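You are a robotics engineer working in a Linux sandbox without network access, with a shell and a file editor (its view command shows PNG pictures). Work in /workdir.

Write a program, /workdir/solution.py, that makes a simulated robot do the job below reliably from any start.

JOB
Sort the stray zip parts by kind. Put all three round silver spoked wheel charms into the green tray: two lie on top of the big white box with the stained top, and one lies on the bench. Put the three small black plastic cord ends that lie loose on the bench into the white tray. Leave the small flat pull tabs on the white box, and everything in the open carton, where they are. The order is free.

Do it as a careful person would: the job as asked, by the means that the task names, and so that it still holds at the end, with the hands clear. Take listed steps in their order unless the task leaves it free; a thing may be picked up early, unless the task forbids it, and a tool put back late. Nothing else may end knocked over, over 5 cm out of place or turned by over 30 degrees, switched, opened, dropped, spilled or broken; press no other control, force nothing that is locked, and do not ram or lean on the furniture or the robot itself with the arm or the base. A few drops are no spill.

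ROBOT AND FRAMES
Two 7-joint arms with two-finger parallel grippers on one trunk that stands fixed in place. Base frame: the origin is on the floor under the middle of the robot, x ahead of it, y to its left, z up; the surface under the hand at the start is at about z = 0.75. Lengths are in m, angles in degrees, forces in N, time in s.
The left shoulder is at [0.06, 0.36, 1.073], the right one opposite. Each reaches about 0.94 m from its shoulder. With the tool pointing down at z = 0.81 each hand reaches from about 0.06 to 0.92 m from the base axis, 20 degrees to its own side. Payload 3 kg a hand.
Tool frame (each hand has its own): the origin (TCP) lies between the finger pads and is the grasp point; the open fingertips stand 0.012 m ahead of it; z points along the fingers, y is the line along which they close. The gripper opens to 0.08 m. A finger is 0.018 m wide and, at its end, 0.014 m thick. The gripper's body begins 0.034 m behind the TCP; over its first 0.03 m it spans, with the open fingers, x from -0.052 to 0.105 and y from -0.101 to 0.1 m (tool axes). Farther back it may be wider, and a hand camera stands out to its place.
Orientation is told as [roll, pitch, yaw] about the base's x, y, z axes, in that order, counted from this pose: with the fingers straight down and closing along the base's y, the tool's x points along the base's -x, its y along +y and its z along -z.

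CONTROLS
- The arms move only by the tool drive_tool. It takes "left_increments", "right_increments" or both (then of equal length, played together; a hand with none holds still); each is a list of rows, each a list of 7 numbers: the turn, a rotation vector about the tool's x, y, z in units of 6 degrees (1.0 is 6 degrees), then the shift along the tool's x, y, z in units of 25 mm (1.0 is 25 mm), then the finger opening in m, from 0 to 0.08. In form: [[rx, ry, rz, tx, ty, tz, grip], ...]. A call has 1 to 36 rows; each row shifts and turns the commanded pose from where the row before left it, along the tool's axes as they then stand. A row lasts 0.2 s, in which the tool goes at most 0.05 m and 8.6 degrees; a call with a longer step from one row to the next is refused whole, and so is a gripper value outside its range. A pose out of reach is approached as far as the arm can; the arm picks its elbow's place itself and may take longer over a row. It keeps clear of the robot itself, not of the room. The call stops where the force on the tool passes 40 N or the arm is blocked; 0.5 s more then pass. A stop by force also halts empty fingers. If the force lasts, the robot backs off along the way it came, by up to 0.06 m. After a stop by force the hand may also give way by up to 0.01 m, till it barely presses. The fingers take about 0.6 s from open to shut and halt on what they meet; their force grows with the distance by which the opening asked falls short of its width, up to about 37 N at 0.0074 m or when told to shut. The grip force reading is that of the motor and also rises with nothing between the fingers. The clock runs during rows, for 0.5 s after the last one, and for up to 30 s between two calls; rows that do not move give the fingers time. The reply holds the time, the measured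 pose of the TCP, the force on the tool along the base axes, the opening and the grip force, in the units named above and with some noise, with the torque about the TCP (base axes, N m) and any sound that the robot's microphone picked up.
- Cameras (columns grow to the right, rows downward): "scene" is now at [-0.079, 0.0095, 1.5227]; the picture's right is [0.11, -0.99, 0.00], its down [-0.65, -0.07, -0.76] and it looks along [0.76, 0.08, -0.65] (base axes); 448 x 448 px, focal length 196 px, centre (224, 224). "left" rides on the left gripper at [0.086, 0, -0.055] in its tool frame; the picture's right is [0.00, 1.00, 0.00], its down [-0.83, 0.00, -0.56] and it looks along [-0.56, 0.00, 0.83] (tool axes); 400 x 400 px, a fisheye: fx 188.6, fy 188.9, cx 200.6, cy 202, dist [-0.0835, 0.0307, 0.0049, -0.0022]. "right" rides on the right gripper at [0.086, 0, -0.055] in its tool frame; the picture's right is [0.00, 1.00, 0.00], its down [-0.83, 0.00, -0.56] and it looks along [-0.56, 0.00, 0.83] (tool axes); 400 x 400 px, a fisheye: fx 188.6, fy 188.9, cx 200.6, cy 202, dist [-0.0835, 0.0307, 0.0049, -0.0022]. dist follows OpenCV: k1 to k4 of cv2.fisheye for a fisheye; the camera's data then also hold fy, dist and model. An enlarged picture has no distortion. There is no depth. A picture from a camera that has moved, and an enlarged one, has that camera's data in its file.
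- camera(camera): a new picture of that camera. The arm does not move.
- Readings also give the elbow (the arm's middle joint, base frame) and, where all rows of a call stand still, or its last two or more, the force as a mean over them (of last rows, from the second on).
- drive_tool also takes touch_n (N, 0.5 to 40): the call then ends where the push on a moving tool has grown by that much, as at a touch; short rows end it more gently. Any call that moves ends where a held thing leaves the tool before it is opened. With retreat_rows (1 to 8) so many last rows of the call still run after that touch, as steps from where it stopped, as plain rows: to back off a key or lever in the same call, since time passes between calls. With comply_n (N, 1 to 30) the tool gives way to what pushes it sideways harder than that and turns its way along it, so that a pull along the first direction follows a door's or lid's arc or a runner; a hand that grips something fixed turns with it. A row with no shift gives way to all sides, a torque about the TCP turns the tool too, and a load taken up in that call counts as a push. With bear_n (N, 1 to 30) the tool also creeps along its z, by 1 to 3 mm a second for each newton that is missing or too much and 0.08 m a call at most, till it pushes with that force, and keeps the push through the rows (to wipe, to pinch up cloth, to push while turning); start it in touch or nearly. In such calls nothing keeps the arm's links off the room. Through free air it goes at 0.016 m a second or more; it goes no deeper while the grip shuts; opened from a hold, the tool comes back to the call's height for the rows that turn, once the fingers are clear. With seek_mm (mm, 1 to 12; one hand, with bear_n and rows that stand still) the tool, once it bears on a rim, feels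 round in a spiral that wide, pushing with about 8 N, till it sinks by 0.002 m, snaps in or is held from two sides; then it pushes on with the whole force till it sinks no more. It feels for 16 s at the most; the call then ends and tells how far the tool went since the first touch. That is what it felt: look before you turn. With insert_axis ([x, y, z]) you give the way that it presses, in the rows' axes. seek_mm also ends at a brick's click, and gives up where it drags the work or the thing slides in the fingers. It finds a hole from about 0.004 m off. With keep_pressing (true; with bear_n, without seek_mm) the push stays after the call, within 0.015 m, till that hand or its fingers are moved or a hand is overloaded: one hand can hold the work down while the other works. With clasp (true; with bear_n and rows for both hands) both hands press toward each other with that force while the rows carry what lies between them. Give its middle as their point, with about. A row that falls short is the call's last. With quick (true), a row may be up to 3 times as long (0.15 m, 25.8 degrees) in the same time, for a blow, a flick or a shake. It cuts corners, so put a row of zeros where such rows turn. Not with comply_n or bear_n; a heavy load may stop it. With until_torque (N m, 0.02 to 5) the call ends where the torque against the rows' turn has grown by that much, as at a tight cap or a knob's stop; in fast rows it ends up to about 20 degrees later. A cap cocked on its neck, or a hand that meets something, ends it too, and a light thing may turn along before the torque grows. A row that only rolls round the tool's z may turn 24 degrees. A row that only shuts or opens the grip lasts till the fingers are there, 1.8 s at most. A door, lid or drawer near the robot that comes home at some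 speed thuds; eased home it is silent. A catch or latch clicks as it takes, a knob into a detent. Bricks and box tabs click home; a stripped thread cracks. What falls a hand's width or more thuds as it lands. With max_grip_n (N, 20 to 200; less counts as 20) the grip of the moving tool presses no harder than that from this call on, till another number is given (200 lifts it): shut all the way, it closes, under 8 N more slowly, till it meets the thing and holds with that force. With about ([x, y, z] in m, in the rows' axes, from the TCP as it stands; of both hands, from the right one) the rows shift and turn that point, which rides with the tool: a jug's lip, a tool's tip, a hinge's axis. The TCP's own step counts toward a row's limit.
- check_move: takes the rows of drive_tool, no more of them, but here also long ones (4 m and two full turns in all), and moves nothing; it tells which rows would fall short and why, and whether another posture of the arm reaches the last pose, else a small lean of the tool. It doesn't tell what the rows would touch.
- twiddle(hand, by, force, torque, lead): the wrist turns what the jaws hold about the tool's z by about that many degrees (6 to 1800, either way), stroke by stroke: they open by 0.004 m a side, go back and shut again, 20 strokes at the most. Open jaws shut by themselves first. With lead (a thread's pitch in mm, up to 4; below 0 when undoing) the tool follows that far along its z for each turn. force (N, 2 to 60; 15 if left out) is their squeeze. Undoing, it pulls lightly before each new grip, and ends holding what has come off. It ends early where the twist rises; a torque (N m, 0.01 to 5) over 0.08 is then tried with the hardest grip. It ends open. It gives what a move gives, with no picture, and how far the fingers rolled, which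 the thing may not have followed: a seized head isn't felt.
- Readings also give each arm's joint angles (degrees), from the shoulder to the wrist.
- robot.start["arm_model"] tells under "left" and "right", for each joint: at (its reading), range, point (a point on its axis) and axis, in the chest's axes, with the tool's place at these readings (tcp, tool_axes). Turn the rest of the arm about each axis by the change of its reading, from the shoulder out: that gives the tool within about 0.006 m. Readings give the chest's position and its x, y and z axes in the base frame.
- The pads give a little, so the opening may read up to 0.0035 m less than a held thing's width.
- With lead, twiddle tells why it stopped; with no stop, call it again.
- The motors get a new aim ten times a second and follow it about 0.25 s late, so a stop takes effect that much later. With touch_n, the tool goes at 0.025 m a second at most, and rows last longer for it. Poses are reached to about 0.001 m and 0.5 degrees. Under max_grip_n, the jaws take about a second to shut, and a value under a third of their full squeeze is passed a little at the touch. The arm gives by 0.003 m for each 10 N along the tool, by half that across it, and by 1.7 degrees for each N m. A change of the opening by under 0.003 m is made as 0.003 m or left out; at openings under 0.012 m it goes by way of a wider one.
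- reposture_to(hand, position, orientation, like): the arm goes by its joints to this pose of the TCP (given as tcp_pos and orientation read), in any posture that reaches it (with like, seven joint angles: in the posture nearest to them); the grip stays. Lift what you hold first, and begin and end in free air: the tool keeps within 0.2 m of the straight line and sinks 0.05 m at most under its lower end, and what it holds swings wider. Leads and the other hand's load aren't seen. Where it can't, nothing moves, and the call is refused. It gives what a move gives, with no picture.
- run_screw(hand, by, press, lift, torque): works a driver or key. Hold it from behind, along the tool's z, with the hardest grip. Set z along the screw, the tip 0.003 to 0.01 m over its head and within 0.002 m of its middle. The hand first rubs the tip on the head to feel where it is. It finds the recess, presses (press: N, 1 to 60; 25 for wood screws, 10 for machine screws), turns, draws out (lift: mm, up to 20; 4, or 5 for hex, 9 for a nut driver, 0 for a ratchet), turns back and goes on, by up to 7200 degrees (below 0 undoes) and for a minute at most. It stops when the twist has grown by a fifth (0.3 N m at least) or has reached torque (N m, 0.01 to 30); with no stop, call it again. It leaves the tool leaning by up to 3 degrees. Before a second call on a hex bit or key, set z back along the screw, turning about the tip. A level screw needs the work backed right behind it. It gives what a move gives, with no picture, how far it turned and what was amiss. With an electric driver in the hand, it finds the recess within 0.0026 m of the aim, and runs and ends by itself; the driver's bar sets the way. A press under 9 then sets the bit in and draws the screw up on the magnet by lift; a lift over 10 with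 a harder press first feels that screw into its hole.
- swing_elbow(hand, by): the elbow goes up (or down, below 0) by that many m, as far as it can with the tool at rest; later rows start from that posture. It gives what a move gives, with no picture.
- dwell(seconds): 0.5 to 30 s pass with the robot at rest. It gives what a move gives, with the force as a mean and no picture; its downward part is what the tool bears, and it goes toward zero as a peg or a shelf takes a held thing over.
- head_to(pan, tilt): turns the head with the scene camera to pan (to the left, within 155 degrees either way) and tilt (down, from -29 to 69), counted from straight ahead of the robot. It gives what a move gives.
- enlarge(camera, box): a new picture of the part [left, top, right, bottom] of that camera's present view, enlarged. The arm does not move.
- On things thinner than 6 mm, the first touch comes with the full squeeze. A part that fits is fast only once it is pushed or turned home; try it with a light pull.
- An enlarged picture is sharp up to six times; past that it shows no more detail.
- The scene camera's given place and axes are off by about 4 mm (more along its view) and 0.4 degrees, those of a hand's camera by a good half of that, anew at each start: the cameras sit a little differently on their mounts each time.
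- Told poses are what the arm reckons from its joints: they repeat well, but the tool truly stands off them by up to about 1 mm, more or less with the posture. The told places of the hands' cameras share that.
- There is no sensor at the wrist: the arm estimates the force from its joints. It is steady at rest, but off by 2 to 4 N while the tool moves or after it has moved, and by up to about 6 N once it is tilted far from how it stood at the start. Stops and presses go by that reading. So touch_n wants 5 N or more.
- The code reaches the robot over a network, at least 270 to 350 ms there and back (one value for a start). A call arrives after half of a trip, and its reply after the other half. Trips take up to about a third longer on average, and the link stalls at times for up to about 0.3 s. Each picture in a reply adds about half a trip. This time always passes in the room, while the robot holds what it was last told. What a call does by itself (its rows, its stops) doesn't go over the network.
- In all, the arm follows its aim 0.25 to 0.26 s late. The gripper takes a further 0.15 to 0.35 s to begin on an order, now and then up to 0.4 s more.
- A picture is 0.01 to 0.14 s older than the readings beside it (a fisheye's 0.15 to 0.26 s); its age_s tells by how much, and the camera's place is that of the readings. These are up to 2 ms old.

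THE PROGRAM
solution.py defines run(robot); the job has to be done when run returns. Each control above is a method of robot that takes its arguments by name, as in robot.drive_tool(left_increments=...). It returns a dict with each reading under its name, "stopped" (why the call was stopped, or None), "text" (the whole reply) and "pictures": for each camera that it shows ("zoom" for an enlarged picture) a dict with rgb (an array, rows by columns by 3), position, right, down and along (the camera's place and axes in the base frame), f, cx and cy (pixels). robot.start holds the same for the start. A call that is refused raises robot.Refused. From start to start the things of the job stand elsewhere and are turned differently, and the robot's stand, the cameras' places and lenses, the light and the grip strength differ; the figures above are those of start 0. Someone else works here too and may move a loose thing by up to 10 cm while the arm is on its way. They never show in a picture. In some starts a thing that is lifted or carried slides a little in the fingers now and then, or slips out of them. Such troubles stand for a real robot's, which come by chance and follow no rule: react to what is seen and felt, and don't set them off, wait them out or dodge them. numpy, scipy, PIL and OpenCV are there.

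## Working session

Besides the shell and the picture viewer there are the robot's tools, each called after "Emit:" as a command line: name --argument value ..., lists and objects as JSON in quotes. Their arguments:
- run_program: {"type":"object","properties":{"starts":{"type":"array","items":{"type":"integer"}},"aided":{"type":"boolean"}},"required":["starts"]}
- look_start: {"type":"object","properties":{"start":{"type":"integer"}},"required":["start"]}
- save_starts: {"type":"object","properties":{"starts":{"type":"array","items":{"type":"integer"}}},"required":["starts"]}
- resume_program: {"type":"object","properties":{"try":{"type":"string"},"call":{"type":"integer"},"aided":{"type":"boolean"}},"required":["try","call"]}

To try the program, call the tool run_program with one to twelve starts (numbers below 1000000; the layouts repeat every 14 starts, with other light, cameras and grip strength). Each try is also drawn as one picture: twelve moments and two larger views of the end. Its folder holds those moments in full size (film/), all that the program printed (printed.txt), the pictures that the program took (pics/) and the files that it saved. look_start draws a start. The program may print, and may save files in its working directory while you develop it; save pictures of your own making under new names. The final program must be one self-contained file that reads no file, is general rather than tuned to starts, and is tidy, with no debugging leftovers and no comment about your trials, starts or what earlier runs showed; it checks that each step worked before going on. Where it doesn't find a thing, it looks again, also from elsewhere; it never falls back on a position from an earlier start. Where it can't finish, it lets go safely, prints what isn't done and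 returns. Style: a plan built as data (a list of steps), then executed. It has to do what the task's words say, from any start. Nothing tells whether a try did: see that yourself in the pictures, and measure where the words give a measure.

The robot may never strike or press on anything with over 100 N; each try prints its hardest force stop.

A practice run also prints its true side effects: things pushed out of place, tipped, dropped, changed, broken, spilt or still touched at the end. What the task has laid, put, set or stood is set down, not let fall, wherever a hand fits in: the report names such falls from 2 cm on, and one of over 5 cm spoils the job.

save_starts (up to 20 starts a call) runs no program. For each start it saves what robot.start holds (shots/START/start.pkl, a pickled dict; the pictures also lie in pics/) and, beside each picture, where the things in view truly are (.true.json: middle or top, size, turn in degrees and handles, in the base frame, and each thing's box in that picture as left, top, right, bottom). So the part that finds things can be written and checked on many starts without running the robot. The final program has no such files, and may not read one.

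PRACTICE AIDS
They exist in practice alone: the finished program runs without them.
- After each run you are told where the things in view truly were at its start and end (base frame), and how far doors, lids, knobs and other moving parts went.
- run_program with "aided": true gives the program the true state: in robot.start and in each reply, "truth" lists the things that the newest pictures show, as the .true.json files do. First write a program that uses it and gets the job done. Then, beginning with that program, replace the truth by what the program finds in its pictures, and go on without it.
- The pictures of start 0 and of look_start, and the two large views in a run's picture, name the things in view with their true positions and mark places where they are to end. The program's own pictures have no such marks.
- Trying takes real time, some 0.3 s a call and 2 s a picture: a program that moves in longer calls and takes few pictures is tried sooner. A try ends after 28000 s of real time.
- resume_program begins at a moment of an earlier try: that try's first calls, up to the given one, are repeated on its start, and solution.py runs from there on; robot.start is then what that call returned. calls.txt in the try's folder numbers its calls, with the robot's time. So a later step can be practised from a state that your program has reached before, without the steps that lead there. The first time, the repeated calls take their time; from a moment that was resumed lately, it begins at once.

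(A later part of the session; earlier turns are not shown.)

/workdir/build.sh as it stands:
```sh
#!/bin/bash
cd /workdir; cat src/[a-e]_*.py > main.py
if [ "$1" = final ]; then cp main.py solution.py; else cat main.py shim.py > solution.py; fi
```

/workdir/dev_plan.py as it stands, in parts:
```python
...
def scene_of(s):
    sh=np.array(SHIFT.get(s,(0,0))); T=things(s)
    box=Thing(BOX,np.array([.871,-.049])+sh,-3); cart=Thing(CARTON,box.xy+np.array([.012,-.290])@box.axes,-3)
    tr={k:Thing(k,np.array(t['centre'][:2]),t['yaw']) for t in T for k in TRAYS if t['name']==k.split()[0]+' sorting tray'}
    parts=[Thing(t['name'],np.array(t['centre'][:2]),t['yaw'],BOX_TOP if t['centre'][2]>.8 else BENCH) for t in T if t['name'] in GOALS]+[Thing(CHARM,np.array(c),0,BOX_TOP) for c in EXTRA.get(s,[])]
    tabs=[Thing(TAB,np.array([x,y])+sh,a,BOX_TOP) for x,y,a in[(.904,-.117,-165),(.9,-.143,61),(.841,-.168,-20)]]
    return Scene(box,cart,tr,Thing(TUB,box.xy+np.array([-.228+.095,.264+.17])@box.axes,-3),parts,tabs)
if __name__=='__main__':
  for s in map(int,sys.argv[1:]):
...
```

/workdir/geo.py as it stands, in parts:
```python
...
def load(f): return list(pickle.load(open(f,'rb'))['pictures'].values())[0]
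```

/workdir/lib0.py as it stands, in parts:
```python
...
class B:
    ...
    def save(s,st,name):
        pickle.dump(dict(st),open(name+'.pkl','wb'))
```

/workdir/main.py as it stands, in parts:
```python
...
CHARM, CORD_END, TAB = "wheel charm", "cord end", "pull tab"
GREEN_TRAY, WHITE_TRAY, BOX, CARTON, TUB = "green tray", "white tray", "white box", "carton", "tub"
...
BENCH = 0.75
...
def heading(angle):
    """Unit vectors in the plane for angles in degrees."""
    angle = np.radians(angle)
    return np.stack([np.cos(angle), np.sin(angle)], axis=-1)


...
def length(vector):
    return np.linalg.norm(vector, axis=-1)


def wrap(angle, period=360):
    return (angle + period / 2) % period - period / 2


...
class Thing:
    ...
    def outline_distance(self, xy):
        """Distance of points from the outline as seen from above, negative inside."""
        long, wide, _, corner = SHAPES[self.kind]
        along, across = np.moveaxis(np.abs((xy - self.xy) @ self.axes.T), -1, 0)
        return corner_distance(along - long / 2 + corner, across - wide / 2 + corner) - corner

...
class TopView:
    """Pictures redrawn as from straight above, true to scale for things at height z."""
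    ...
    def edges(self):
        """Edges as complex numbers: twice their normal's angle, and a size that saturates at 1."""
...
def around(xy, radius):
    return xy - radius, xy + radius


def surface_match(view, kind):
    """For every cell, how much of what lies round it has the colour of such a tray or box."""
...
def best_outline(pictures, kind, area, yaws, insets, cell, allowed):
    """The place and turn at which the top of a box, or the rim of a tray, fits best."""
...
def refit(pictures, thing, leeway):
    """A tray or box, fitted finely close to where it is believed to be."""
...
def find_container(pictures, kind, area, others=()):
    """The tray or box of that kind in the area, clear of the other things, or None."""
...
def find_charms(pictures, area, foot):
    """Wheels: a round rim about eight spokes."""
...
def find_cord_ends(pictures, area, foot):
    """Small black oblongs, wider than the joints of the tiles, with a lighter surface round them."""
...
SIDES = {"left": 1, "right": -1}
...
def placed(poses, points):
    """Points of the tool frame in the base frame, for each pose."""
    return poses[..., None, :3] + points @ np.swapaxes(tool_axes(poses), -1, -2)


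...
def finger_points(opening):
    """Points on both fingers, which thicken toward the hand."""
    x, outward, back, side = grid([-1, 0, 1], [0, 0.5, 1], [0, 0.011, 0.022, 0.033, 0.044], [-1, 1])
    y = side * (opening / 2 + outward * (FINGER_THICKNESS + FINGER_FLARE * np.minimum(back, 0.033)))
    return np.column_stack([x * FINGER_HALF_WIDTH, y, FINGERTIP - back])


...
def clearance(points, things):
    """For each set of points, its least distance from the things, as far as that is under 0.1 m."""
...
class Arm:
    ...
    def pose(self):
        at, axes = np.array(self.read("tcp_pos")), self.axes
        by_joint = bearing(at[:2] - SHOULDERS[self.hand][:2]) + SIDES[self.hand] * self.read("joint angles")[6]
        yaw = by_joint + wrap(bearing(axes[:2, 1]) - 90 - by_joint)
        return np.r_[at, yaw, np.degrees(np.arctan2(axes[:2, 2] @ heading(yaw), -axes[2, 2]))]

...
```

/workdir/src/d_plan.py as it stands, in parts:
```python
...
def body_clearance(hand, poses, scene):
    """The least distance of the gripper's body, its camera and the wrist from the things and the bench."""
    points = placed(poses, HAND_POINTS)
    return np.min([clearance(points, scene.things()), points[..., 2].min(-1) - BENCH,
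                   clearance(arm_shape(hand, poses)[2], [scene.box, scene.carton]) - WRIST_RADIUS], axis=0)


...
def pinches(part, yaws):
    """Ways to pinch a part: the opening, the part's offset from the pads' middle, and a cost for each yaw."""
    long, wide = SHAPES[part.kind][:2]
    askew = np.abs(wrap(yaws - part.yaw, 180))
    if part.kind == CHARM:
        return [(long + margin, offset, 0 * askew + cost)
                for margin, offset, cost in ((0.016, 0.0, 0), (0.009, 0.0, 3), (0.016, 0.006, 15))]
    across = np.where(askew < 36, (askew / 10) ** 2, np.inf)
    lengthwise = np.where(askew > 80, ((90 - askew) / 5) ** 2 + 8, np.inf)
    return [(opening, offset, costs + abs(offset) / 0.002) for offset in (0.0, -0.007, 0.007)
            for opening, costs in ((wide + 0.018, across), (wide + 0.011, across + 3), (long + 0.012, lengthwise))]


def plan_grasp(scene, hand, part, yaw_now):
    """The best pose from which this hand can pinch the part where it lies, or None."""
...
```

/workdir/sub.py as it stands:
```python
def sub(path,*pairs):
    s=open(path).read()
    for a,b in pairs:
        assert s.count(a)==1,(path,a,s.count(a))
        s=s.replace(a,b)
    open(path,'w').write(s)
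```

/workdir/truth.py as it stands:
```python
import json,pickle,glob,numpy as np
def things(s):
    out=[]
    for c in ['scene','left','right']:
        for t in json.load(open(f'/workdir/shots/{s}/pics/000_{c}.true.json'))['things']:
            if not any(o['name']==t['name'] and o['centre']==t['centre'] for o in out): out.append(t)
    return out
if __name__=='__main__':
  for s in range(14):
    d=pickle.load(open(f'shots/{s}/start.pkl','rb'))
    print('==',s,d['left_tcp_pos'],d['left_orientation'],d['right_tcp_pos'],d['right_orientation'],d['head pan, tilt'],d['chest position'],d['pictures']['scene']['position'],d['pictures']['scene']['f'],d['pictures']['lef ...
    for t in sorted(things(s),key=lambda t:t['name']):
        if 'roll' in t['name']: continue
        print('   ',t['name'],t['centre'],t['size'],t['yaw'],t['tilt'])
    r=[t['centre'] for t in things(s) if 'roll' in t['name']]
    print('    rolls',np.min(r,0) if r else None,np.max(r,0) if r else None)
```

```bash
cd /workdir && cat > dev_miss.py <<'E'
import json
from PIL import Image
from dev_plan import *
def pic(f):
    p={k:(np.array(v) if isinstance(v,list) else v) for k,v in json.load(open(f+'.json')).items()}
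    p['rgb']=np.array(Image.open(f+'.png').convert('RGB')); return p
out=[]
for f,hand in (('runs/018_start114/pics/138_right','right'),('runs/018_start114/pics/141_right','right'),('runs/017_start100/pics/134_left','left'),('runs/017_start100/pics/138_left','left')):
    p=pic(f); xy=np.array([.65,-.064])
    fs=find_cord_ends([p],around(xy,.15),BENCH)
    print(f,[(t.xy.round(4),round(t.yaw),round(t.score,2)) for t in fs])
    v=TopView([p],around(xy,.04),BENCH+.0045,.0002); out.append(v.rgb[::-1].astype(np.uint8))
    sc=scene_of(2); part=min(sc.parts,key=lambda t:length(t.xy-xy)); sc.parts=[part]
    for label in ('true','seen'):
        if label=='seen':
            t=min(fs,key=lambda t:length(t.xy-xy)); part.xy,part.yaw=t.xy,t.yaw
        m=plan_grasp(sc,hand,part,135)
        print('   ',label,part.xy,part.yaw,m.pose.round(4),m.opening,round(m.cost,1),'askew',wrap(m.pose[3]-part.yaw,180).round(),'body',body_clearance(hand,m.pose,sc))
Image.fromarray(np.hstack(out)).save('pics/v.png')
E
python dev_miss.py
```

```text
runs/018_start114/pics/138_right [(array([ 0.6476, -0.0639]), 168, 0.64), (array([ 0.5754, -0.1453]), -171, 0.6), (array([ 0.6361, -0.1388]), 173, 0.59)]
    true [ 0.65  -0.064] 170.0 [ 6.426000e-01 -5.790000e-02  7.638000e-01  1.406427e+02 -1.400000e+01] 0.019999999999999997 20.1 askew -29.0 body 0.018883349735927424
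    seen [ 0.64756667 -0.06393333] 168.46201436903434 [ 6.401000e-01 -5.790000e-02  7.638000e-01  1.407429e+02 -1.400000e+01] 0.026999999999999996 18.7 askew -28.0 body 0.018883349735927424
runs/018_start114/pics/141_right [(array([0.607 , 0.0278]), 155, 0.69), (array([ 0.6524, -0.0664]), 171, 0.68), (array([ 0.638, -0.142]), 177, 0.67), (array([ 0.5769, -0.149 ]), -169, 0.64), (array([ 0.5564, -0.0227]), 114, 0.64), (array([ 0.5826, -0.0436]), 55, 0.51)]
    true [ 0.65  -0.064] 170.0 [ 6.426000e-01 -5.790000e-02  7.638000e-01  1.406427e+02 -1.400000e+01] 0.019999999999999997 20.1 askew -29.0 body 0.018883349735927424
    seen [ 0.65236527 -0.06643114] 171.04160143249902 [ 0.6589 -0.0632  0.7623 26.3624 -2.    ] 0.026999999999999996 20.3 askew 35.0 body 0.02398223592830817
runs/017_start100/pics/134_left [(array([ 0.5775, -0.1465]), -172, 0.67), (array([ 0.6406, -0.1386]), 174, 0.65), (array([ 0.6496, -0.0629]), 168, 0.62), (array([0.6994, 0.0517]), 139, 0.54)]
    true [ 0.65  -0.064] 170.0 [ 0.6577 -0.0605  0.7631 24.2973 -8.    ] 0.026999999999999996 21.3 askew 34.0 body 0.022345530433479425
    seen [ 0.6495544  -0.06294819] 168.3659514104093 [ 6.424000e-01 -5.660000e-02  7.638000e-01 -2.216558e+02 -1.400000e+01] 0.026999999999999996 19.4 askew -30.0 body 0.018883349735927424
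runs/017_start100/pics/138_left [(array([0.5977, 0.0316]), 160, 0.7), (array([ 0.6517, -0.063 ]), 171, 0.68), (array([ 0.5768, -0.1483]), -169, 0.66), (array([ 0.6406, -0.1402]), 177, 0.66), (array([0.6223, 0.0049]), -150, 0.58), (array([ 0.5803, -0.0435]), 84, 0.5)]
    true [ 0.65  -0.064] 170.0 [ 0.6577 -0.0605  0.7631 24.2973 -8.    ] 0.026999999999999996 21.3 askew 34.0 body 0.022345530433479425
    seen [ 0.65171676 -0.06301734] 170.54915059900597 [  0.6605  -0.0601   0.7636  18.4391 -12.    ] 0.026999999999999996 18.5 askew 28.0 body 0.02109843373032001
```

View /workdir/pics/v.png

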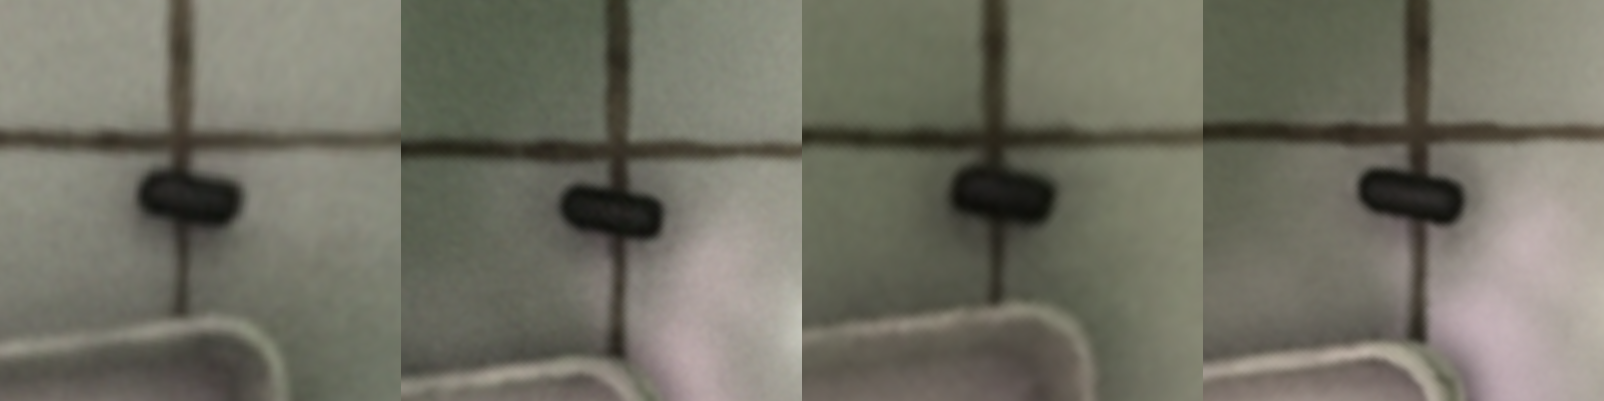

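```bash
cd /workdir && grep -l "did not close" runs/01[3-8]*/printed.txt; cat > dev_pinch.py <<'E'
import main
from dev_plan import *
orig=main.pinches
def only(op,off,lw=False):
    def f(part,yaws):
        askew=np.abs(wrap(yaws-part.yaw,180))
        c=np.where(askew>70,((90-askew)/5)**2+8,np.inf) if lw else np.where(askew<36,(askew/10)**2,np.inf)
        return [(op,o,c) for o in {off,-off}]
    return f
sc=scene_of(2); part=min(sc.parts,key=lambda t:length(t.xy-[.65,-.064])); sc.parts=[part]
print(sc.trays[WHITE_TRAY].outline_distance(part.xy))
for hand in SIDES:
  for op,lw in ((.027,0),(.020,0),(.017,0),(.033,1),(.028,1)):
    for off in (0,.0035,.007):
        main.pinches=only(op,off,lw); m=plan_grasp(sc,hand,part,0)
        if m: print(hand,op,off,'cost %.1f askew %.0f tilt %.0f body %.3f rim %.4f'%(m.cost,wrap(m.pose[3]-part.yaw,180),m.pose[4],body_clearance(hand,m.pose,sc),clearance(placed(m.pose,finger_points(op)),[sc.trays[WHITE_TRAY]])))
        else: print(hand,op,off,None)
main.pinches=orig
print('all layouts: best of both hands')
for s in range(14):
    sc=scene_of(s); sc.parts=[p for p in sc.parts if p.kind==CORD_END]
    for p in sc.parts:
        ms=[(plan_grasp(sc,h,p,0),h) for h in SIDES]; m,h=min([x for x in ms if x[0]],key=lambda x:x[0].cost)
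        tip=placed(m.pose,np.array([[0,0,.012-.0045]]))[0,:2]
        if m.cost>3: print(s,h,p.xy,'cost %.1f open %.3f askew %.0f tilt %.0f off %.4f'%(m.cost,m.opening,wrap(m.pose[3]-p.yaw,180),m.pose[4],(p.xy-tip)@heading(m.pose[3])))
E
python dev_pinch.py
```

```text
runs/014_start67/printed.txt
runs/017_start100/printed.txt
runs/018_start114/printed.txt
0.028743438254691462
left 0.027 0 cost 27.0 askew -32 tilt -14 body 0.018 rim 0.0014
left 0.027 0.0035 cost 21.5 askew -32 tilt -14 body 0.019 rim 0.0041
left 0.027 0.007 cost 17.4 askew 34 tilt -8 body 0.022 rim 0.0064
left 0.02 0 cost 22.2 askew -32 tilt -14 body 0.018 rim 0.0037
left 0.02 0.0035 cost 17.9 askew -32 tilt -14 body 0.019 rim 0.0064
left 0.02 0.007 cost 14.5 askew -26 tilt -14 body 0.019 rim 0.0063
left 0.017 0 cost 20.5 askew -32 tilt -14 body 0.018 rim 0.0047
left 0.017 0.0035 cost 16.7 askew -32 tilt -14 body 0.019 rim 0.0074
left 0.017 0.007 cost 13.2 askew -26 tilt -14 body 0.019 rim 0.0074
left 0.033 0 cost 26.3 askew 76 tilt -30 body 0.010 rim 0.0075
left 0.033 0.0035 cost 26.7 askew 76 tilt -24 body 0.010 rim 0.0066
left 0.033 0.007 cost 26.8 askew 76 tilt -18 body 0.010 rim 0.0060
left 0.028 0 cost 26.4 askew 76 tilt -30 body 0.010 rim 0.0074
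left 0.028 0.0035 cost 26.8 askew 76 tilt -24 body 0.010 rim 0.0065
left 0.028 0.007 cost 26.8 askew 76 tilt -18 body 0.010 rim 0.0060
right 0.027 0 cost 25.4 askew -35 tilt -14 body 0.019 rim 0.0031
right 0.027 0.0035 cost 20.7 askew -35 tilt -14 body 0.019 rim 0.0058
right 0.027 0.007 cost 17.3 askew -29 tilt -14 body 0.019 rim 0.0055
right 0.02 0 cost 21.6 askew -35 tilt -14 body 0.019 rim 0.0052
right 0.02 0.0035 cost 17.5 askew -29 tilt -14 body 0.019 rim 0.0054
right 0.02 0.007 cost 14.3 askew -29 tilt -14 body 0.019 rim 0.0079
right 0.017 0 cost 20.3 askew -35 tilt -14 body 0.019 rim 0.0061
right 0.017 0.0035 cost 16.0 askew -29 tilt -14 body 0.019 rim 0.0064
right 0.017 0.007 cost 12.8 askew -23 tilt -14 body 0.019 rim 0.0065
right 0.033 0 None
right 0.033 0.0035 None
right 0.033 0.007 None
right 0.028 0 None
right 0.028 0.0035 None
right 0.028 0.007 None
all layouts: best of both hands
2 right [ 0.65  -0.064] cost 20.8 open 0.020 askew -29 tilt -14 off -0.0078
8 right [ 0.649 -0.055] cost 7.3 open 0.027 askew 12 tilt -14 off -0.0008
10 right [ 0.622 -0.197] cost 3.0 open 0.027 askew -14 tilt -2 off -0.0001
13 left [0.608 0.193] cost 8.3 open 0.033 askew -90 tilt 0 off -0.0000
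13 left [0.57  0.268] cost 8.3 open 0.033 askew -88 tilt 0 off -0.0000
```

```bash
cd /workdir && python - <<'E'
from sub import sub
sub('src/d_plan.py',("""    return [(opening, offset, costs + abs(offset) / 0.002) for offset in (0.0, -0.007, 0.007)
            for opening, costs in ((wide + 0.018, across), (wide + 0.011, across + 3), (long + 0.012, lengthwise))]
""","""    jaws = ((wide + 0.018, across), (wide + 0.011, 1.5 * across + 3), (long + 0.012, lengthwise))
    return [(opening, offset, costs + (offset / 0.0015) ** 2)
            for offset in (0.0, -0.0035, 0.0035, -0.007, 0.007) for opening, costs in jaws]
"""))
E
./build.sh final; awk 'length>115' solution.py | wc -l; python dev_pinch.py | sed -n '/all layouts/,$p'; python dev_miss.py | grep seen | cut -c1-200; md5sum solution.py
```

```text
0
all layouts: best of both hands
2 right [ 0.65  -0.064] cost 25.4 open 0.027 askew -35 tilt -14 off -0.0008
8 right [ 0.649 -0.055] cost 7.3 open 0.027 askew 12 tilt -14 off -0.0008
10 right [ 0.622 -0.197] cost 3.0 open 0.027 askew -14 tilt -2 off -0.0001
13 left [0.608 0.193] cost 8.3 open 0.033 askew -90 tilt 0 off -0.0000
13 left [0.57  0.268] cost 8.3 open 0.033 askew -88 tilt 0 off -0.0000
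    seen [ 0.64756667 -0.06393333] 168.46201436903434 [ 6.457000e-01 -6.210000e-02  7.638000e-01  1.347429e+02 -1.400000e+01] 0.026999999999999996 23.0 askew -34.0 body 0.018883349735927424
    seen [ 0.65236527 -0.06643114] 171.04160143249902 [ 0.6561 -0.0646  0.7626 26.3624 -4.    ] 0.026999999999999996 27.2 askew 35.0 body 0.024903576201311006
    seen [ 0.6495544  -0.06294819] 168.3659514104093 [ 6.476000e-01 -6.120000e-02  7.638000e-01 -2.216558e+02 -1.400000e+01] 0.026999999999999996 24.2 askew -30.0 body 0.018697943583342785
    seen [ 0.65171676 -0.06301734] 170.54915059900597 [  0.6566  -0.0608   0.7634  24.4391 -10.    ] 0.026999999999999996 24.9 askew 34.0 body 0.02038955458536294
c803ac98c78801b18b4c9d18866fb9e2  solution.py
```

Emit:
run_program --starts '[128,142,156,170,184,198]'

```text
start 128: the program ran to its end; ended at 360 s after 142 calls; force stops 0; side effects: none; picture: runs/019_start128/film.png
truly, at the start (base frame, m): wheel charm middle [0.77, -0.122, 0.842], turned -176.0 degrees; green sorting tray middle [0.567, 0.138, 0.763], turned 5.0 degrees; wheel charm middle [0.921, -0.072, 0.842], turned 68.0 degrees; wheel charm middle [0.573, 0.044, 0.752], turned 17.0 degrees; cord end middle [0.619, 0.004, 0.755], turned 175.0 degrees; white sorting tray middle [0.607, -0.143, 0.763], turned -173.0 degrees; cord end middle [0.552, -0.034, 0.755], turned 13.0 degrees; cord end middle [0.65, -0.064, 0.755], turned 170.0 degrees; roll of small bags middle [0.726, 0.246, 0.773], turned 4.0 degrees; roll of small bags middle [0.722, 0.237, 0.761], turned 4.0 degrees; roll of small bags middle [0.725, 0.263, 0.773], turned 4.0 degrees; roll of small bags middle [0.72, 0.254, 0.761], turned 4.0 degrees; roll of small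 bags middle [0.722, 0.272, 0.761], turned 4.0 degrees; roll of small bags middle [0.723, 0.297, 0.773], turned 4.0 degrees; flat zip bag middle [0.76, 0.147, 0.75], its own corners [[0.784, 0.158, 0.75], [0.758, 0.173, 0.75], [0.737, 0.137, 0.75], [0.763, 0.122, 0.75]], 100% lying open; roll of small bags middle [0.723, 0.289, 0.761], turned 4.0 degrees
truly, at the end (base frame, m): wheel charm middle [0.538, 0.134, 0.756], turned -95.0 degrees; green sorting tray middle [0.567, 0.137, 0.763], turned 5.0 degrees; wheel charm middle [0.567, 0.153, 0.756], turned -12.0 degrees; wheel charm middle [0.599, 0.141, 0.756], turned 72.0 degrees; cord end middle [0.574, -0.147, 0.759], turned -173.0 degrees; white sorting tray middle [0.607, -0.143, 0.763], turned -173.0 degrees; cord end middle [0.639, -0.14, 0.759], turned -8.0 degrees; cord end middle [0.605, -0.131, 0.759], turned 111.0 degrees
pick_up: wheel charm, left hand
put_in_tray: wheel charm, left hand
pick_up: wheel charm, right hand
put_in_tray: wheel charm, right hand
pick_up: wheel charm, right hand
put_in_tray: wheel charm, right hand
pick_up: cord end, right hand
put_in_tray: cord end, right hand
the cord end is not to be seen in the white tray
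pick_up: cord end, right hand
put_in_tray: cord end, right hand
pick_up: cord end, right hand
put_in_tray: cord end, right hand
done: the charms are in the green tray and the cord ends in the white tray

start 142: the program ran to its end; ended at 321 s after 136 calls; force stops 0; side effects: none; picture: runs/019_start142/film.png
truly, at the start (base frame, m): wheel charm middle [0.77, -0.122, 0.842], turned -176.0 degrees; green sorting tray middle [0.567, 0.138, 0.763], turned 5.0 degrees; wheel charm middle [0.921, -0.072, 0.842], turned 68.0 degrees; wheel charm middle [0.573, 0.044, 0.752], turned 17.0 degrees; cord end middle [0.619, 0.004, 0.755], turned 175.0 degrees; white sorting tray middle [0.607, -0.143, 0.763], turned -173.0 degrees; cord end middle [0.552, -0.034, 0.755], turned 13.0 degrees; cord end middle [0.65, -0.064, 0.755], turned 170.0 degrees; roll of small bags middle [0.726, 0.246, 0.773], turned 4.0 degrees; roll of small bags middle [0.725, 0.263, 0.773], turned 4.0 degrees; roll of small bags middle [0.723, 0.297, 0.773], turned 4.0 degrees; roll of small bags middle [0.72, 0.254, 0.761], turned 4.0 degrees; roll of small bags middle [0.722, 0.237, 0.761], turned 4.0 degrees; roll of small bags middle [0.722, 0.272, 0.761], turned 4.0 degrees; roll of small bags middle [0.72, 0.332, 0.773], turned 4.0 degrees; roll of small bags middle [0.723, 0.289, 0.761], turned 4.0 degrees
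truly, at the end (base frame, m): wheel charm middle [0.598, 0.141, 0.756], turned -94.0 degrees; green sorting tray middle [0.567, 0.138, 0.763], turned 5.0 degrees; wheel charm middle [0.567, 0.139, 0.759], turned 26.0 degrees; wheel charm middle [0.535, 0.135, 0.756], turned 77.0 degrees; cord end middle [0.643, -0.143, 0.759], turned 171.0 degrees; white sorting tray middle [0.607, -0.145, 0.763], turned -174.0 degrees; cord end middle [0.576, -0.148, 0.759], turned 6.0 degrees; cord end middle [0.605, -0.146, 0.759], turned 171.0 degrees
truly, parts that move: tape reel turns from 0 (shut) to 360 (open) degrees: -0 at the start, -0 to -0 on the way, -0 at the end
pick_up: wheel charm, left hand
put_in_tray: wheel charm, left hand
pick_up: wheel charm, right hand
put_in_tray: wheel charm, right hand
pick_up: wheel charm, right hand
put_in_tray: wheel charm, right hand
pick_up: cord end, right hand
put_in_tray: cord end, right hand
pick_up: cord end, right hand
put_in_tray: cord end, right hand
pick_up: cord end, left hand
put_in_tray: cord end, left hand
done: the charms are in the green tray and the cord ends in the white tray

start 156: the program ran to its end; ended at 335 s after 134 calls; force stops 0; side effects: none; picture: runs/019_start156/film.png
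truly, at the start (base frame, m): wheel charm middle [0.77, -0.122, 0.842], turned -176.0 degrees; green sorting tray middle [0.567, 0.138, 0.763], turned 5.0 degrees; wheel charm middle [0.921, -0.072, 0.842], turned 68.0 degrees; wheel charm middle [0.573, 0.044, 0.752], turned 17.0 degrees; cord end middle [0.619, 0.004, 0.755], turned 175.0 degrees; white sorting tray middle [0.607, -0.143, 0.763], turned -173.0 degrees; cord end middle [0.552, -0.034, 0.755], turned 13.0 degrees; cord end middle [0.65, -0.064, 0.755], turned 170.0 degrees; roll of small bags middle [0.726, 0.246, 0.773], turned 4.0 degrees; roll of small bags middle [0.725, 0.263, 0.773], turned 4.0 degrees; roll of small bags middle [0.722, 0.237, 0.761], turned 4.0 degrees; roll of small bags middle [0.72, 0.254, 0.761], turned 4.0 degrees; roll of small bags middle [0.723, 0.297, 0.773], turned 4.0 degrees; roll of small bags middle [0.722, 0.272, 0.761], turned 4.0 degrees; roll of small bags middle [0.723, 0.289, 0.761], turned 4.0 degrees; roll of small bags middle [0.72, 0.306, 0.761], turned 4.0 degrees
truly, at the end (base frame, m): wheel charm middle [0.598, 0.142, 0.756], turned -94.0 degrees; green sorting tray middle [0.568, 0.138, 0.763], turned 5.0 degrees; wheel charm middle [0.569, 0.118, 0.756], turned -14.0 degrees; wheel charm middle [0.536, 0.136, 0.756], turned 72.0 degrees; cord end middle [0.639, -0.137, 0.759], turned 172.0 degrees; white sorting tray middle [0.607, -0.143, 0.763], turned -173.0 degrees; cord end middle [0.576, -0.146, 0.759], turned -8.0 degrees; cord end middle [0.605, -0.134, 0.759], turned 126.0 degrees
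truly, parts that move: tape reel turns from 0 (shut) to 360 (open) degrees: -0 at the start, -0 to -0 on the way, -0 at the end
pick_up: wheel charm, left hand
put_in_tray: wheel charm, left hand
pick_up: wheel charm, right hand
put_in_tray: wheel charm, right hand
pick_up: wheel charm, right hand
put_in_tray: wheel charm, right hand
pick_up: cord end, right hand
put_in_tray: cord end, right hand
pick_up: cord end, left hand
put_in_tray: cord end, left hand
pick_up: cord end, right hand
put_in_tray: cord end, right hand
done: the charms are in the green tray and the cord ends in the white tray

start 170: the program ran to its end; ended at 323 s after 132 calls; force stops 0; side effects: none; picture: runs/019_start170/film.png
truly, at the start (base frame, m): wheel charm middle [0.77, -0.122, 0.842], turned -176.0 degrees; green sorting tray middle [0.567, 0.138, 0.763], turned 5.0 degrees; wheel charm middle [0.921, -0.072, 0.842], turned 68.0 degrees; wheel charm middle [0.573, 0.044, 0.752], turned 17.0 degrees; cord end middle [0.619, 0.004, 0.755], turned 175.0 degrees; white sorting tray middle [0.607, -0.143, 0.763], turned -173.0 degrees; cord end middle [0.552, -0.034, 0.755], turned 13.0 degrees; cord end middle [0.65, -0.064, 0.755], turned 170.0 degrees; roll of small bags middle [0.725, 0.263, 0.773], turned 4.0 degrees; roll of small bags middle [0.726, 0.246, 0.773], turned 4.0 degrees; roll of small bags middle [0.723, 0.297, 0.773], turned 4.0 degrees; roll of small bags middle [0.72, 0.332, 0.773], turned 4.0 degrees; roll of small bags middle [0.72, 0.254, 0.761], turned 4.0 degrees; roll of small bags middle [0.722, 0.237, 0.761], turned 4.0 degrees; roll of small bags middle [0.722, 0.272, 0.761], turned 4.0 degrees; roll of small bags middle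 [0.723, 0.289, 0.761], turned 4.0 degrees
truly, at the end (base frame, m): wheel charm middle [0.535, 0.137, 0.756], turned -94.0 degrees; green sorting tray middle [0.567, 0.137, 0.763], turned 5.0 degrees; wheel charm middle [0.568, 0.117, 0.756], turned -13.0 degrees; wheel charm middle [0.599, 0.142, 0.756], turned 72.0 degrees; cord end middle [0.638, -0.138, 0.759], turned 172.0 degrees; white sorting tray middle [0.607, -0.143, 0.763], turned -173.0 degrees; cord end middle [0.574, -0.144, 0.759], turned 22.0 degrees; cord end middle [0.611, -0.163, 0.759], turned 127.0 degrees
truly, parts that move: tape reel turns from 0 (shut) to 360 (open) degrees: -0 at the start, -0 to -0 on the way, -0 at the end
pick_up: wheel charm, left hand
put_in_tray: wheel charm, left hand
pick_up: wheel charm, right hand
put_in_tray: wheel charm, right hand
pick_up: wheel charm, right hand
put_in_tray: wheel charm, right hand
pick_up: cord end, right hand
put_in_tray: cord end, right hand
pick_up: cord end, right hand
put_in_tray: cord end, right hand
pick_up: cord end, right hand
put_in_tray: cord end, right hand
done: the charms are in the green tray and the cord ends in the white tray

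start 184: the program ran to its end; ended at 369 s after 145 calls; force stops 0; side effects: none; picture: runs/019_start184/film.png
truly, at the start (base frame, m): wheel charm middle [0.77, -0.122, 0.842], turned -176.0 degrees; green sorting tray middle [0.567, 0.138, 0.763], turned 5.0 degrees; wheel charm middle [0.921, -0.072, 0.842], turned 68.0 degrees; wheel charm middle [0.573, 0.044, 0.752], turned 17.0 degrees; cord end middle [0.619, 0.004, 0.755], turned 175.0 degrees; white sorting tray middle [0.607, -0.143, 0.763], turned -173.0 degrees; cord end middle [0.552, -0.034, 0.755], turned 13.0 degrees; cord end middle [0.65, -0.064, 0.755], turned 170.0 degrees; roll of small bags middle [0.726, 0.246, 0.773], turned 4.0 degrees; roll of small bags middle [0.725, 0.263, 0.773], turned 4.0 degrees; roll of small bags middle [0.723, 0.297, 0.773], turned 4.0 degrees; roll of small bags middle [0.72, 0.254, 0.761], turned 4.0 degrees; roll of small bags middle [0.722, 0.237, 0.761], turned 4.0 degrees; roll of small bags middle [0.722, 0.272, 0.761], turned 4.0 degrees; roll of small bags middle [0.72, 0.332, 0.773], turned 4.0 degrees; roll of small bags middle [0.723, 0.289, 0.761], turned 4.0 degrees
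truly, at the end (base frame, m): wheel charm middle [0.541, 0.135, 0.756], turned -110.0 degrees; green sorting tray middle [0.567, 0.138, 0.763], turned 5.0 degrees; wheel charm middle [0.568, 0.159, 0.756], turned -13.0 degrees; wheel charm middle [0.598, 0.144, 0.756], turned 85.0 degrees; white sorting tray middle [0.607, -0.143, 0.763], turned -173.0 degrees; cord end middle [0.576, -0.149, 0.759], turned -7.0 degrees
truly, parts that move: tape reel turns from 0 (shut) to 360 (open) degrees: -0 at the start, -0 to -0 on the way, -0 at the end
pick_up: wheel charm, right hand
put_in_tray: wheel charm, right hand
pick_up: wheel charm, right hand
put_in_tray: wheel charm, right hand
pick_up: wheel charm, right hand
put_in_tray: wheel charm, right hand
pick_up: cord end, right hand
put_in_tray: cord end, right hand
the cord end is not to be seen in the white tray
pick_up: cord end, right hand
put_in_tray: cord end, right hand
pick_up: cord end, right hand
put_in_tray: cord end, right hand
done: the charms are in the green tray and the cord ends in the white tray

start 198: the program ran to its end; ended at 346 s after 139 calls; force stops 0; side effects: none; picture: runs/019_start198/film.png
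truly, at the start (base frame, m): wheel charm middle [0.77, -0.122, 0.842], turned -176.0 degrees; green sorting tray middle [0.567, 0.138, 0.763], turned 5.0 degrees; wheel charm middle [0.573, 0.044, 0.752], turned 17.0 degrees; cord end middle [0.619, 0.004, 0.755], turned 175.0 degrees; white sorting tray middle [0.607, -0.143, 0.763], turned -173.0 degrees; cord end middle [0.552, -0.034, 0.755], turned 13.0 degrees; cord end middle [0.65, -0.064, 0.755], turned 170.0 degrees; roll of small bags middle [0.726, 0.246, 0.773], turned 4.0 degrees; roll of small bags middle [0.725, 0.263, 0.773], turned 4.0 degrees; roll of small bags middle [0.722, 0.237, 0.761], turned 4.0 degrees; roll of small bags middle [0.72, 0.254, 0.761], turned 4.0 degrees; roll of small bags middle [0.723, 0.297, 0.773], turned 4.0 degrees; roll of small bags middle [0.722, 0.272, 0.761], turned 4.0 degrees; roll of small bags middle [0.723, 0.289, 0.761], turned 4.0 degrees; roll of small bags middle [0.72, 0.306, 0.761], turned 4.0 degrees; roll of small bags middle [0.72, 0.332, 0.773], turned 4.0 degrees
truly, at the end (base frame, m): wheel charm middle [0.598, 0.143, 0.756], turned -95.0 degrees; green sorting tray middle [0.567, 0.138, 0.763], turned 5.0 degrees; wheel charm middle [0.565, 0.159, 0.756], turned 0.0 degrees; wheel charm middle [0.537, 0.135, 0.756], turned 77.0 degrees; cord end middle [0.637, -0.138, 0.759], turned 172.0 degrees; white sorting tray middle [0.607, -0.143, 0.763], turned -173.0 degrees; cord end middle [0.576, -0.148, 0.759], turned -8.0 degrees; cord end middle [0.609, -0.161, 0.759], turned 127.0 degrees
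truly, parts that move: tape reel turns from 0 (shut) to 360 (open) degrees: -0 at the start, -0 to -0 on the way, -0 at the end
pick_up: wheel charm, left hand
put_in_tray: wheel charm, left hand
pick_up: wheel charm, right hand
put_in_tray: wheel charm, right hand
pick_up: wheel charm, right hand
put_in_tray: wheel charm, right hand
pick_up: cord end, left hand
put_in_tray: cord end, left hand
pick_up: cord end, right hand
put_in_tray: cord end, right hand
pick_up: cord end, right hand
put_in_tray: cord end, right hand
done: the charms are in the green tray and the cord ends in the white tray
```

```bash
cd /workdir && for s in 128 184; do ls runs/019_start$s/pics | grep png | tr '\n' ' '; echo; done
python - <<'E'
from PIL import Image, ImageDraw
import glob
fs=[]
for s in (128,184):
    al=sorted(glob.glob(f'runs/019_start{s}/pics/*.png'))
    sc=[i for i,f in enumerate(al) if 'scene' in f]
    i=sc[2]; j=sc[3]
    fs+= [al[i-1],al[i+1],al[j-1],al[j+1]]
W=400
im=Image.new('RGB',(4*W,2*W))
for i,f in enumerate(fs):
    a=Image.open(f).convert('RGB').resize((W,W),Image.LANCZOS)
    ImageDraw.Draw(a).text((4,4),f[5:],fill=(255,0,0))
    im.paste(a,(i%4*W,i//4*W))
im.save('pics/v.png'); print(fs)
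E
```

```text
000_left.png 000_right.png 000_scene.png 005_scene.png 006_zoom.png 007_zoom.png 008_zoom.png 009_zoom.png 010_zoom.png 013_right.png 017_left.png 021_left.png 030_left.png 040_left.png 046_right.png 055_right.png 066_right.png 069_right.png 078_right.png 087_right.png 090_right.png 098_right.png 107_right.png 112_scene.png 113_zoom.png 114_zoom.png 115_zoom.png 116_zoom.png 117_zoom.png 120_right.png 123_right.png 132_right.png 141_right.png 143_right.png 146_right.png 154_right.png 163_right.png 167_scene.png 168_zoom.png 169_zoom.png 170_zoom.png 171_zoom.png 172_zoom.png 
000_left.png 000_right.png 000_scene.png 005_scene.png 006_zoom.png 007_zoom.png 008_zoom.png 009_zoom.png 010_zoom.png 013_right.png 016_right.png 020_right.png 029_right.png 041_right.png 046_right.png 057_right.png 067_right.png 070_right.png 079_right.png 089_right.png 092_right.png 100_right.png 110_right.png 114_scene.png 115_zoom.png 116_zoom.png 117_zoom.png 118_zoom.png 119_zoom.png 123_right.png 126_right.png 135_right.png 144_right.png 146_right.png 148_right.png 156_right.png 165_right.png 170_scene.png 171_zoom.png 172_zoom.png 173_zoom.png 174_zoom.png 175_zoom.png 
['runs/019_start128/pics/107_right.png', 'runs/019_start128/pics/113_zoom.png', 'runs/019_start128/pics/163_right.png', 'runs/019_start128/pics/168_zoom.png', 'runs/019_start184/pics/110_right.png', 'runs/019_start184/pics/115_zoom.png', 'runs/019_start184/pics/165_right.png', 'runs/019_start184/pics/171_zoom.png']
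```

View /workdir/pics/v.png

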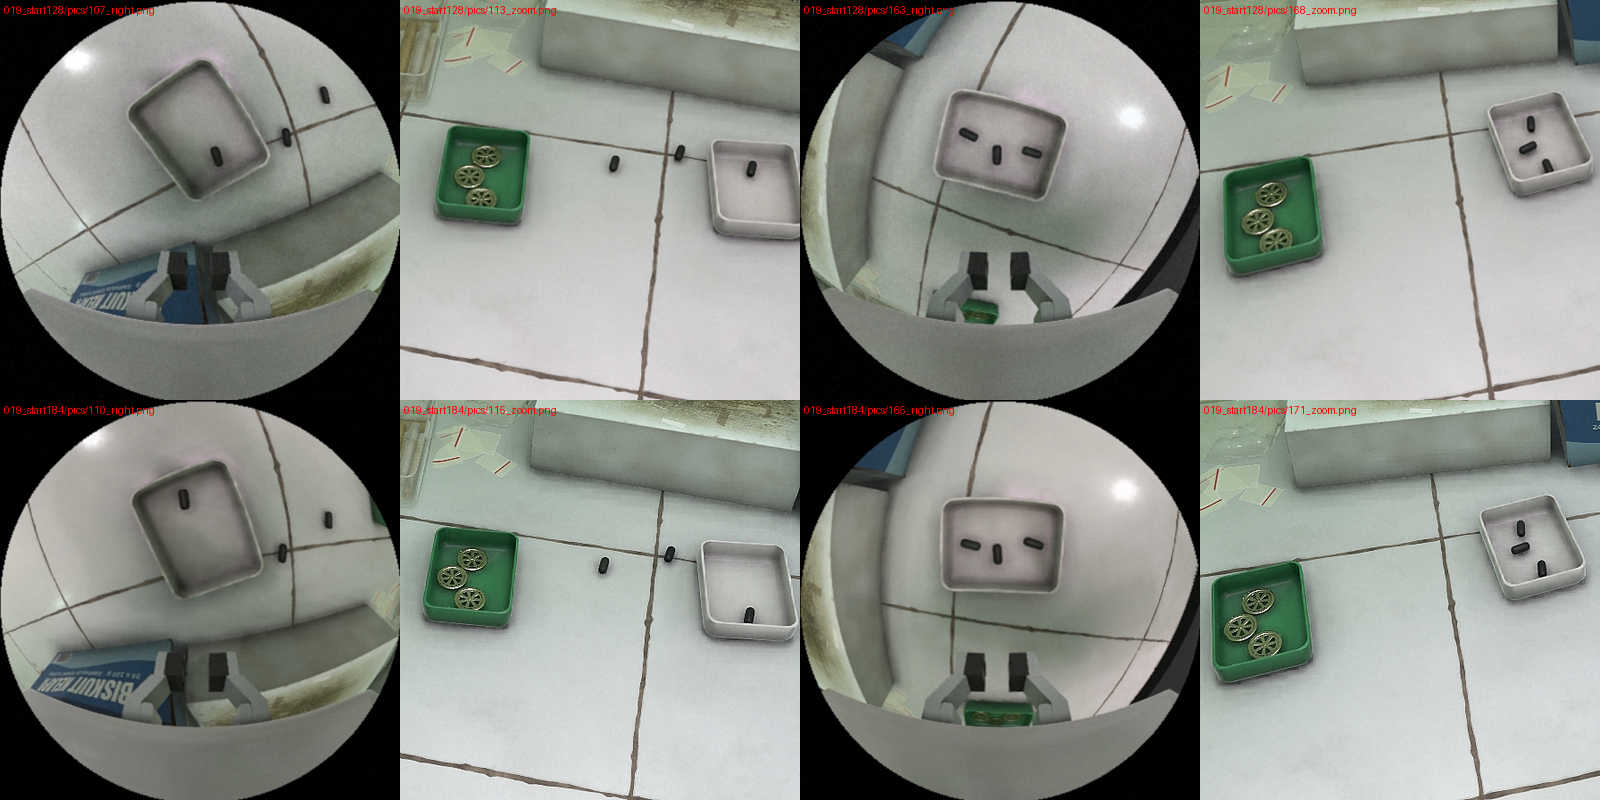

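```bash
cd /workdir && cat > dev_miss2.py <<'E'
import json
from PIL import Image
from dev_plan import *
def pic(f,op=0.014):
    p={k:(np.array(v) if isinstance(v,list) else v) for k,v in json.load(open(f+'.json')).items()}
    p['rgb']=np.array(Image.open(f+'.png').convert('RGB'))
    C=np.array([[0,1,0],[-.83,0,-.56],[-.56,0,.83]]); M=np.array([p['right'],p['down'],p['along']])
    p['hand']=(M.T@C,op,False); return p
out=[]
for f in ('runs/019_start128/pics/107_right','runs/019_start184/pics/110_right'):
    p=pic(f); sc=scene_of(2); tr=sc.trays[WHITE_TRAY]; xy=tr.xy
    t=find_container([p],WHITE_TRAY,around(xy,.19),[sc.box,sc.carton,sc.trays[GREEN_TRAY]]); print(t)
    print(f,[(t.xy.round(4),round(t.yaw),round(t.score,2)) for t in find_cord_ends([p],around(xy,.15),BENCH)])
    print('  charms',find_charms([p],around(xy,.15),BENCH))
    view=TopView([p],around(xy,.15),BENCH+.0045)
    colour = cv2.GaussianBlur(view.colour().astype(np.float32), (0, 0), 0.8)
    level = colour.max(-1)
    ground = cv2.medianBlur((level * 128).clip(0, 255).astype(np.uint8), 41) / 128
    dark = (level < 0.55 * ground) & (level - colour.min(-1) < 0.06 + 0.2 * level)
    out.append(np.hstack([view.rgb.astype(np.uint8),np.dstack([dark*255]*3).astype(np.uint8),np.dstack([((level/ground)*200).clip(0,255)]*3).astype(np.uint8)])[::-1])
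Image.fromarray(np.vstack(out)).resize((1500,1000)).save('pics/v.png')
E
python dev_miss2.py
```

```text
Thing(kind='white tray', xy=array([ 0.68398459, -0.00751541]), yaw=-92.0, foot=0.75, score=0.6906474232673645)
runs/019_start128/pics/107_right [(array([0.6184, 0.    ]), 180, 0.69), (array([ 0.6486, -0.0666]), 170, 0.67), (array([ 0.6387, -0.1417]), 170, 0.63)]
  charms []
Thing(kind='white tray', xy=array([ 0.68498459, -0.00851541]), yaw=-90.0, foot=0.75, score=0.6728848218917847)
runs/019_start184/pics/110_right [(array([6.179e-01, 6.000e-04]), 177, 0.69), (array([ 0.6488, -0.0662]), 171, 0.64), (array([ 0.5765, -0.1508]), 174, 0.62)]
  charms []/workdir/dev_miss2.py:20: RuntimeWarning: divide by zero encountered in divide
  out.append(np.hstack([view.rgb.astype(np.uint8),np.dstack([dark*255]*3).astype(np.uint8),np.dstack([((level/ground)*200).clip(0,255)]*3).astype(np.uint8)])[::-1])
```

View /workdir/pics/v.png

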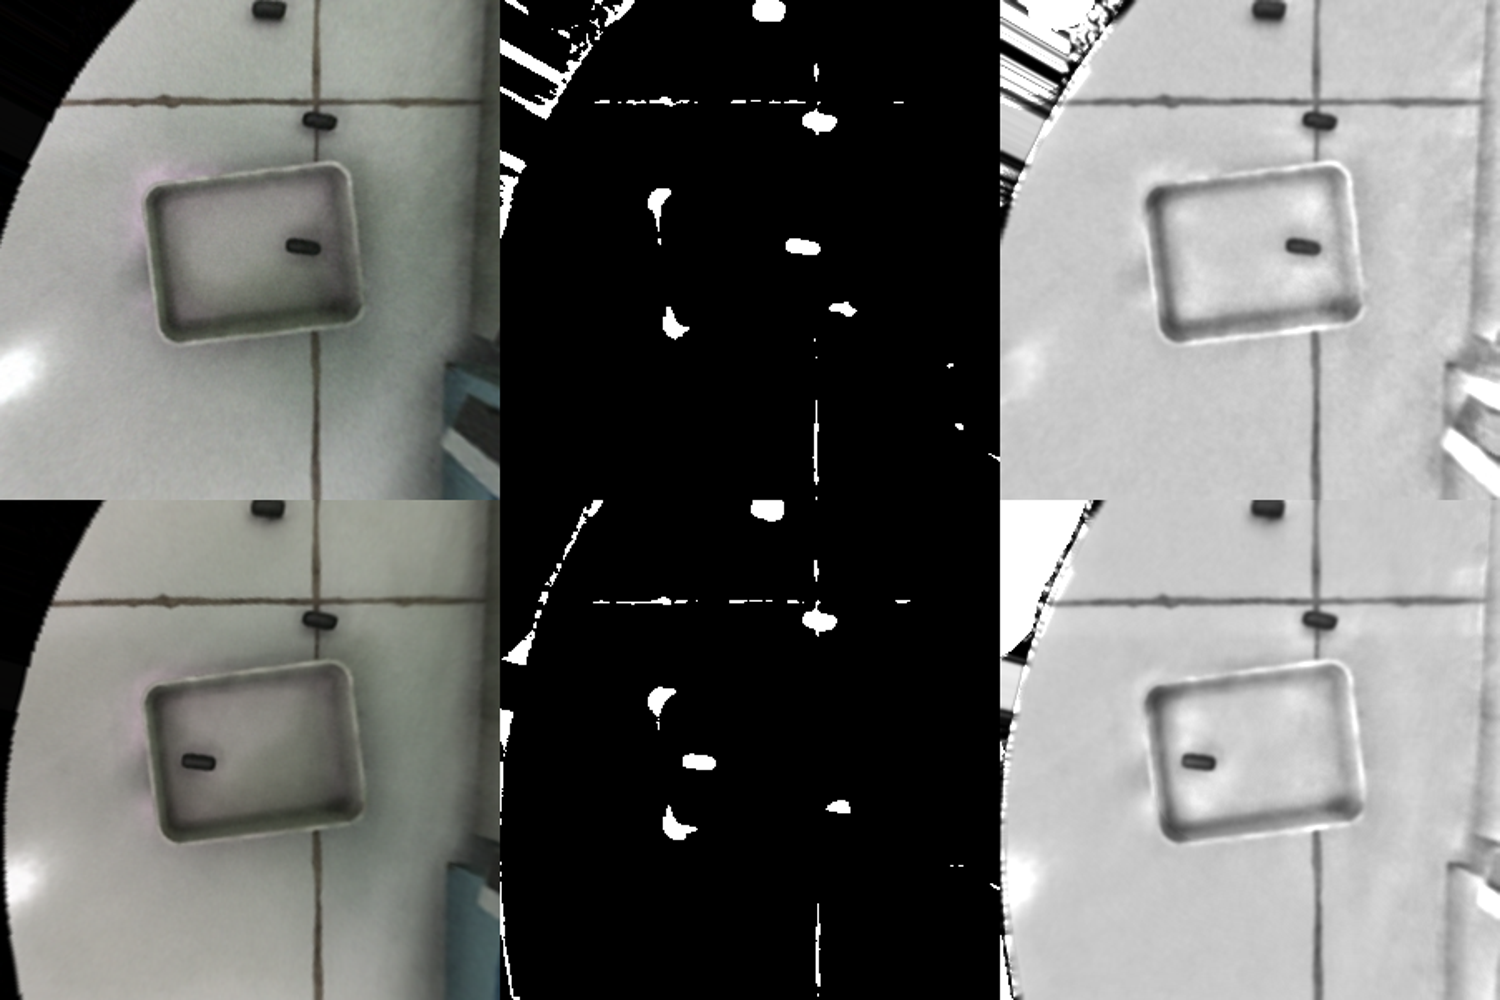

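```bash
cd /workdir && cat > dev_tray2.py <<'E'
import json,glob
from PIL import Image
from dev_plan import *
def pic(f,op=0.014,hold=False):
    p={k:(np.array(v) if isinstance(v,list) else v) for k,v in json.load(open(f+'.json')).items()}
    p['rgb']=np.array(Image.open(f+'.png').convert('RGB'))
    C=np.array([[0,1,0],[-.83,0,-.56],[-.56,0,.83]]); M=np.array([p['right'],p['down'],p['along']])
    p['hand']=(M.T@C,op,hold); return p
if __name__=='__main__':
  out=[]
  for f in ('runs/019_start128/pics/107_right','runs/019_start184/pics/110_right'):
    p=pic(f); sc=scene_of(2); tr=sc.trays[WHITE_TRAY]; xy=tr.xy
    print('refit at truth',refit([p],tr,.012))
    for c in (xy,np.array([.684,-.008])):
        print(' rough',best_outline([p],WHITE_TRAY,around(xy,.19),np.arange(-90,90,6),[.002],.0025,lambda q:length(q-c)<.02))
    view=TopView([p],around(xy,.19),BENCH+.026,.0025)
    sm=surface_match(view,WHITE_TRAY); print(' surface',sm[76,76])
    out.append(np.hstack([(view.rgb*view.shown[...,None]).astype(np.uint8),np.dstack([np.abs(view.edges())*255]*3).astype(np.uint8),np.dstack([(sm*255).clip(0,255)]*3).astype(np.uint8)])[::-1])
  Image.fromarray(np.vstack(out)).resize((1350,900)).save('pics/v.png')
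E
python dev_tray2.py
```

```text
refit at truth Thing(kind='white tray', xy=array([ 0.60598459, -0.14401541]), yaw=-173.0, foot=0.75, score=0.8945922255516052)
 rough Thing(kind='white tray', xy=array([ 0.607, -0.143]), yaw=6.0, foot=0.75, score=0.7364423871040344)
 rough Thing(kind='white tray', xy=array([ 0.682 , -0.0055]), yaw=-90.0, foot=0.75, score=0.7626479864120483)
 surface 0.9782870928829915
refit at truth Thing(kind='white tray', xy=array([ 0.60598459, -0.14501541]), yaw=-173.0, foot=0.75, score=0.9143529534339905)
 rough Thing(kind='white tray', xy=array([ 0.6045, -0.1455]), yaw=6.0, foot=0.75, score=0.7469033002853394)
 rough Thing(kind='white tray', xy=array([ 0.682 , -0.0055]), yaw=-90.0, foot=0.75, score=0.7707226276397705)
 surface 0.9794933655006032
```

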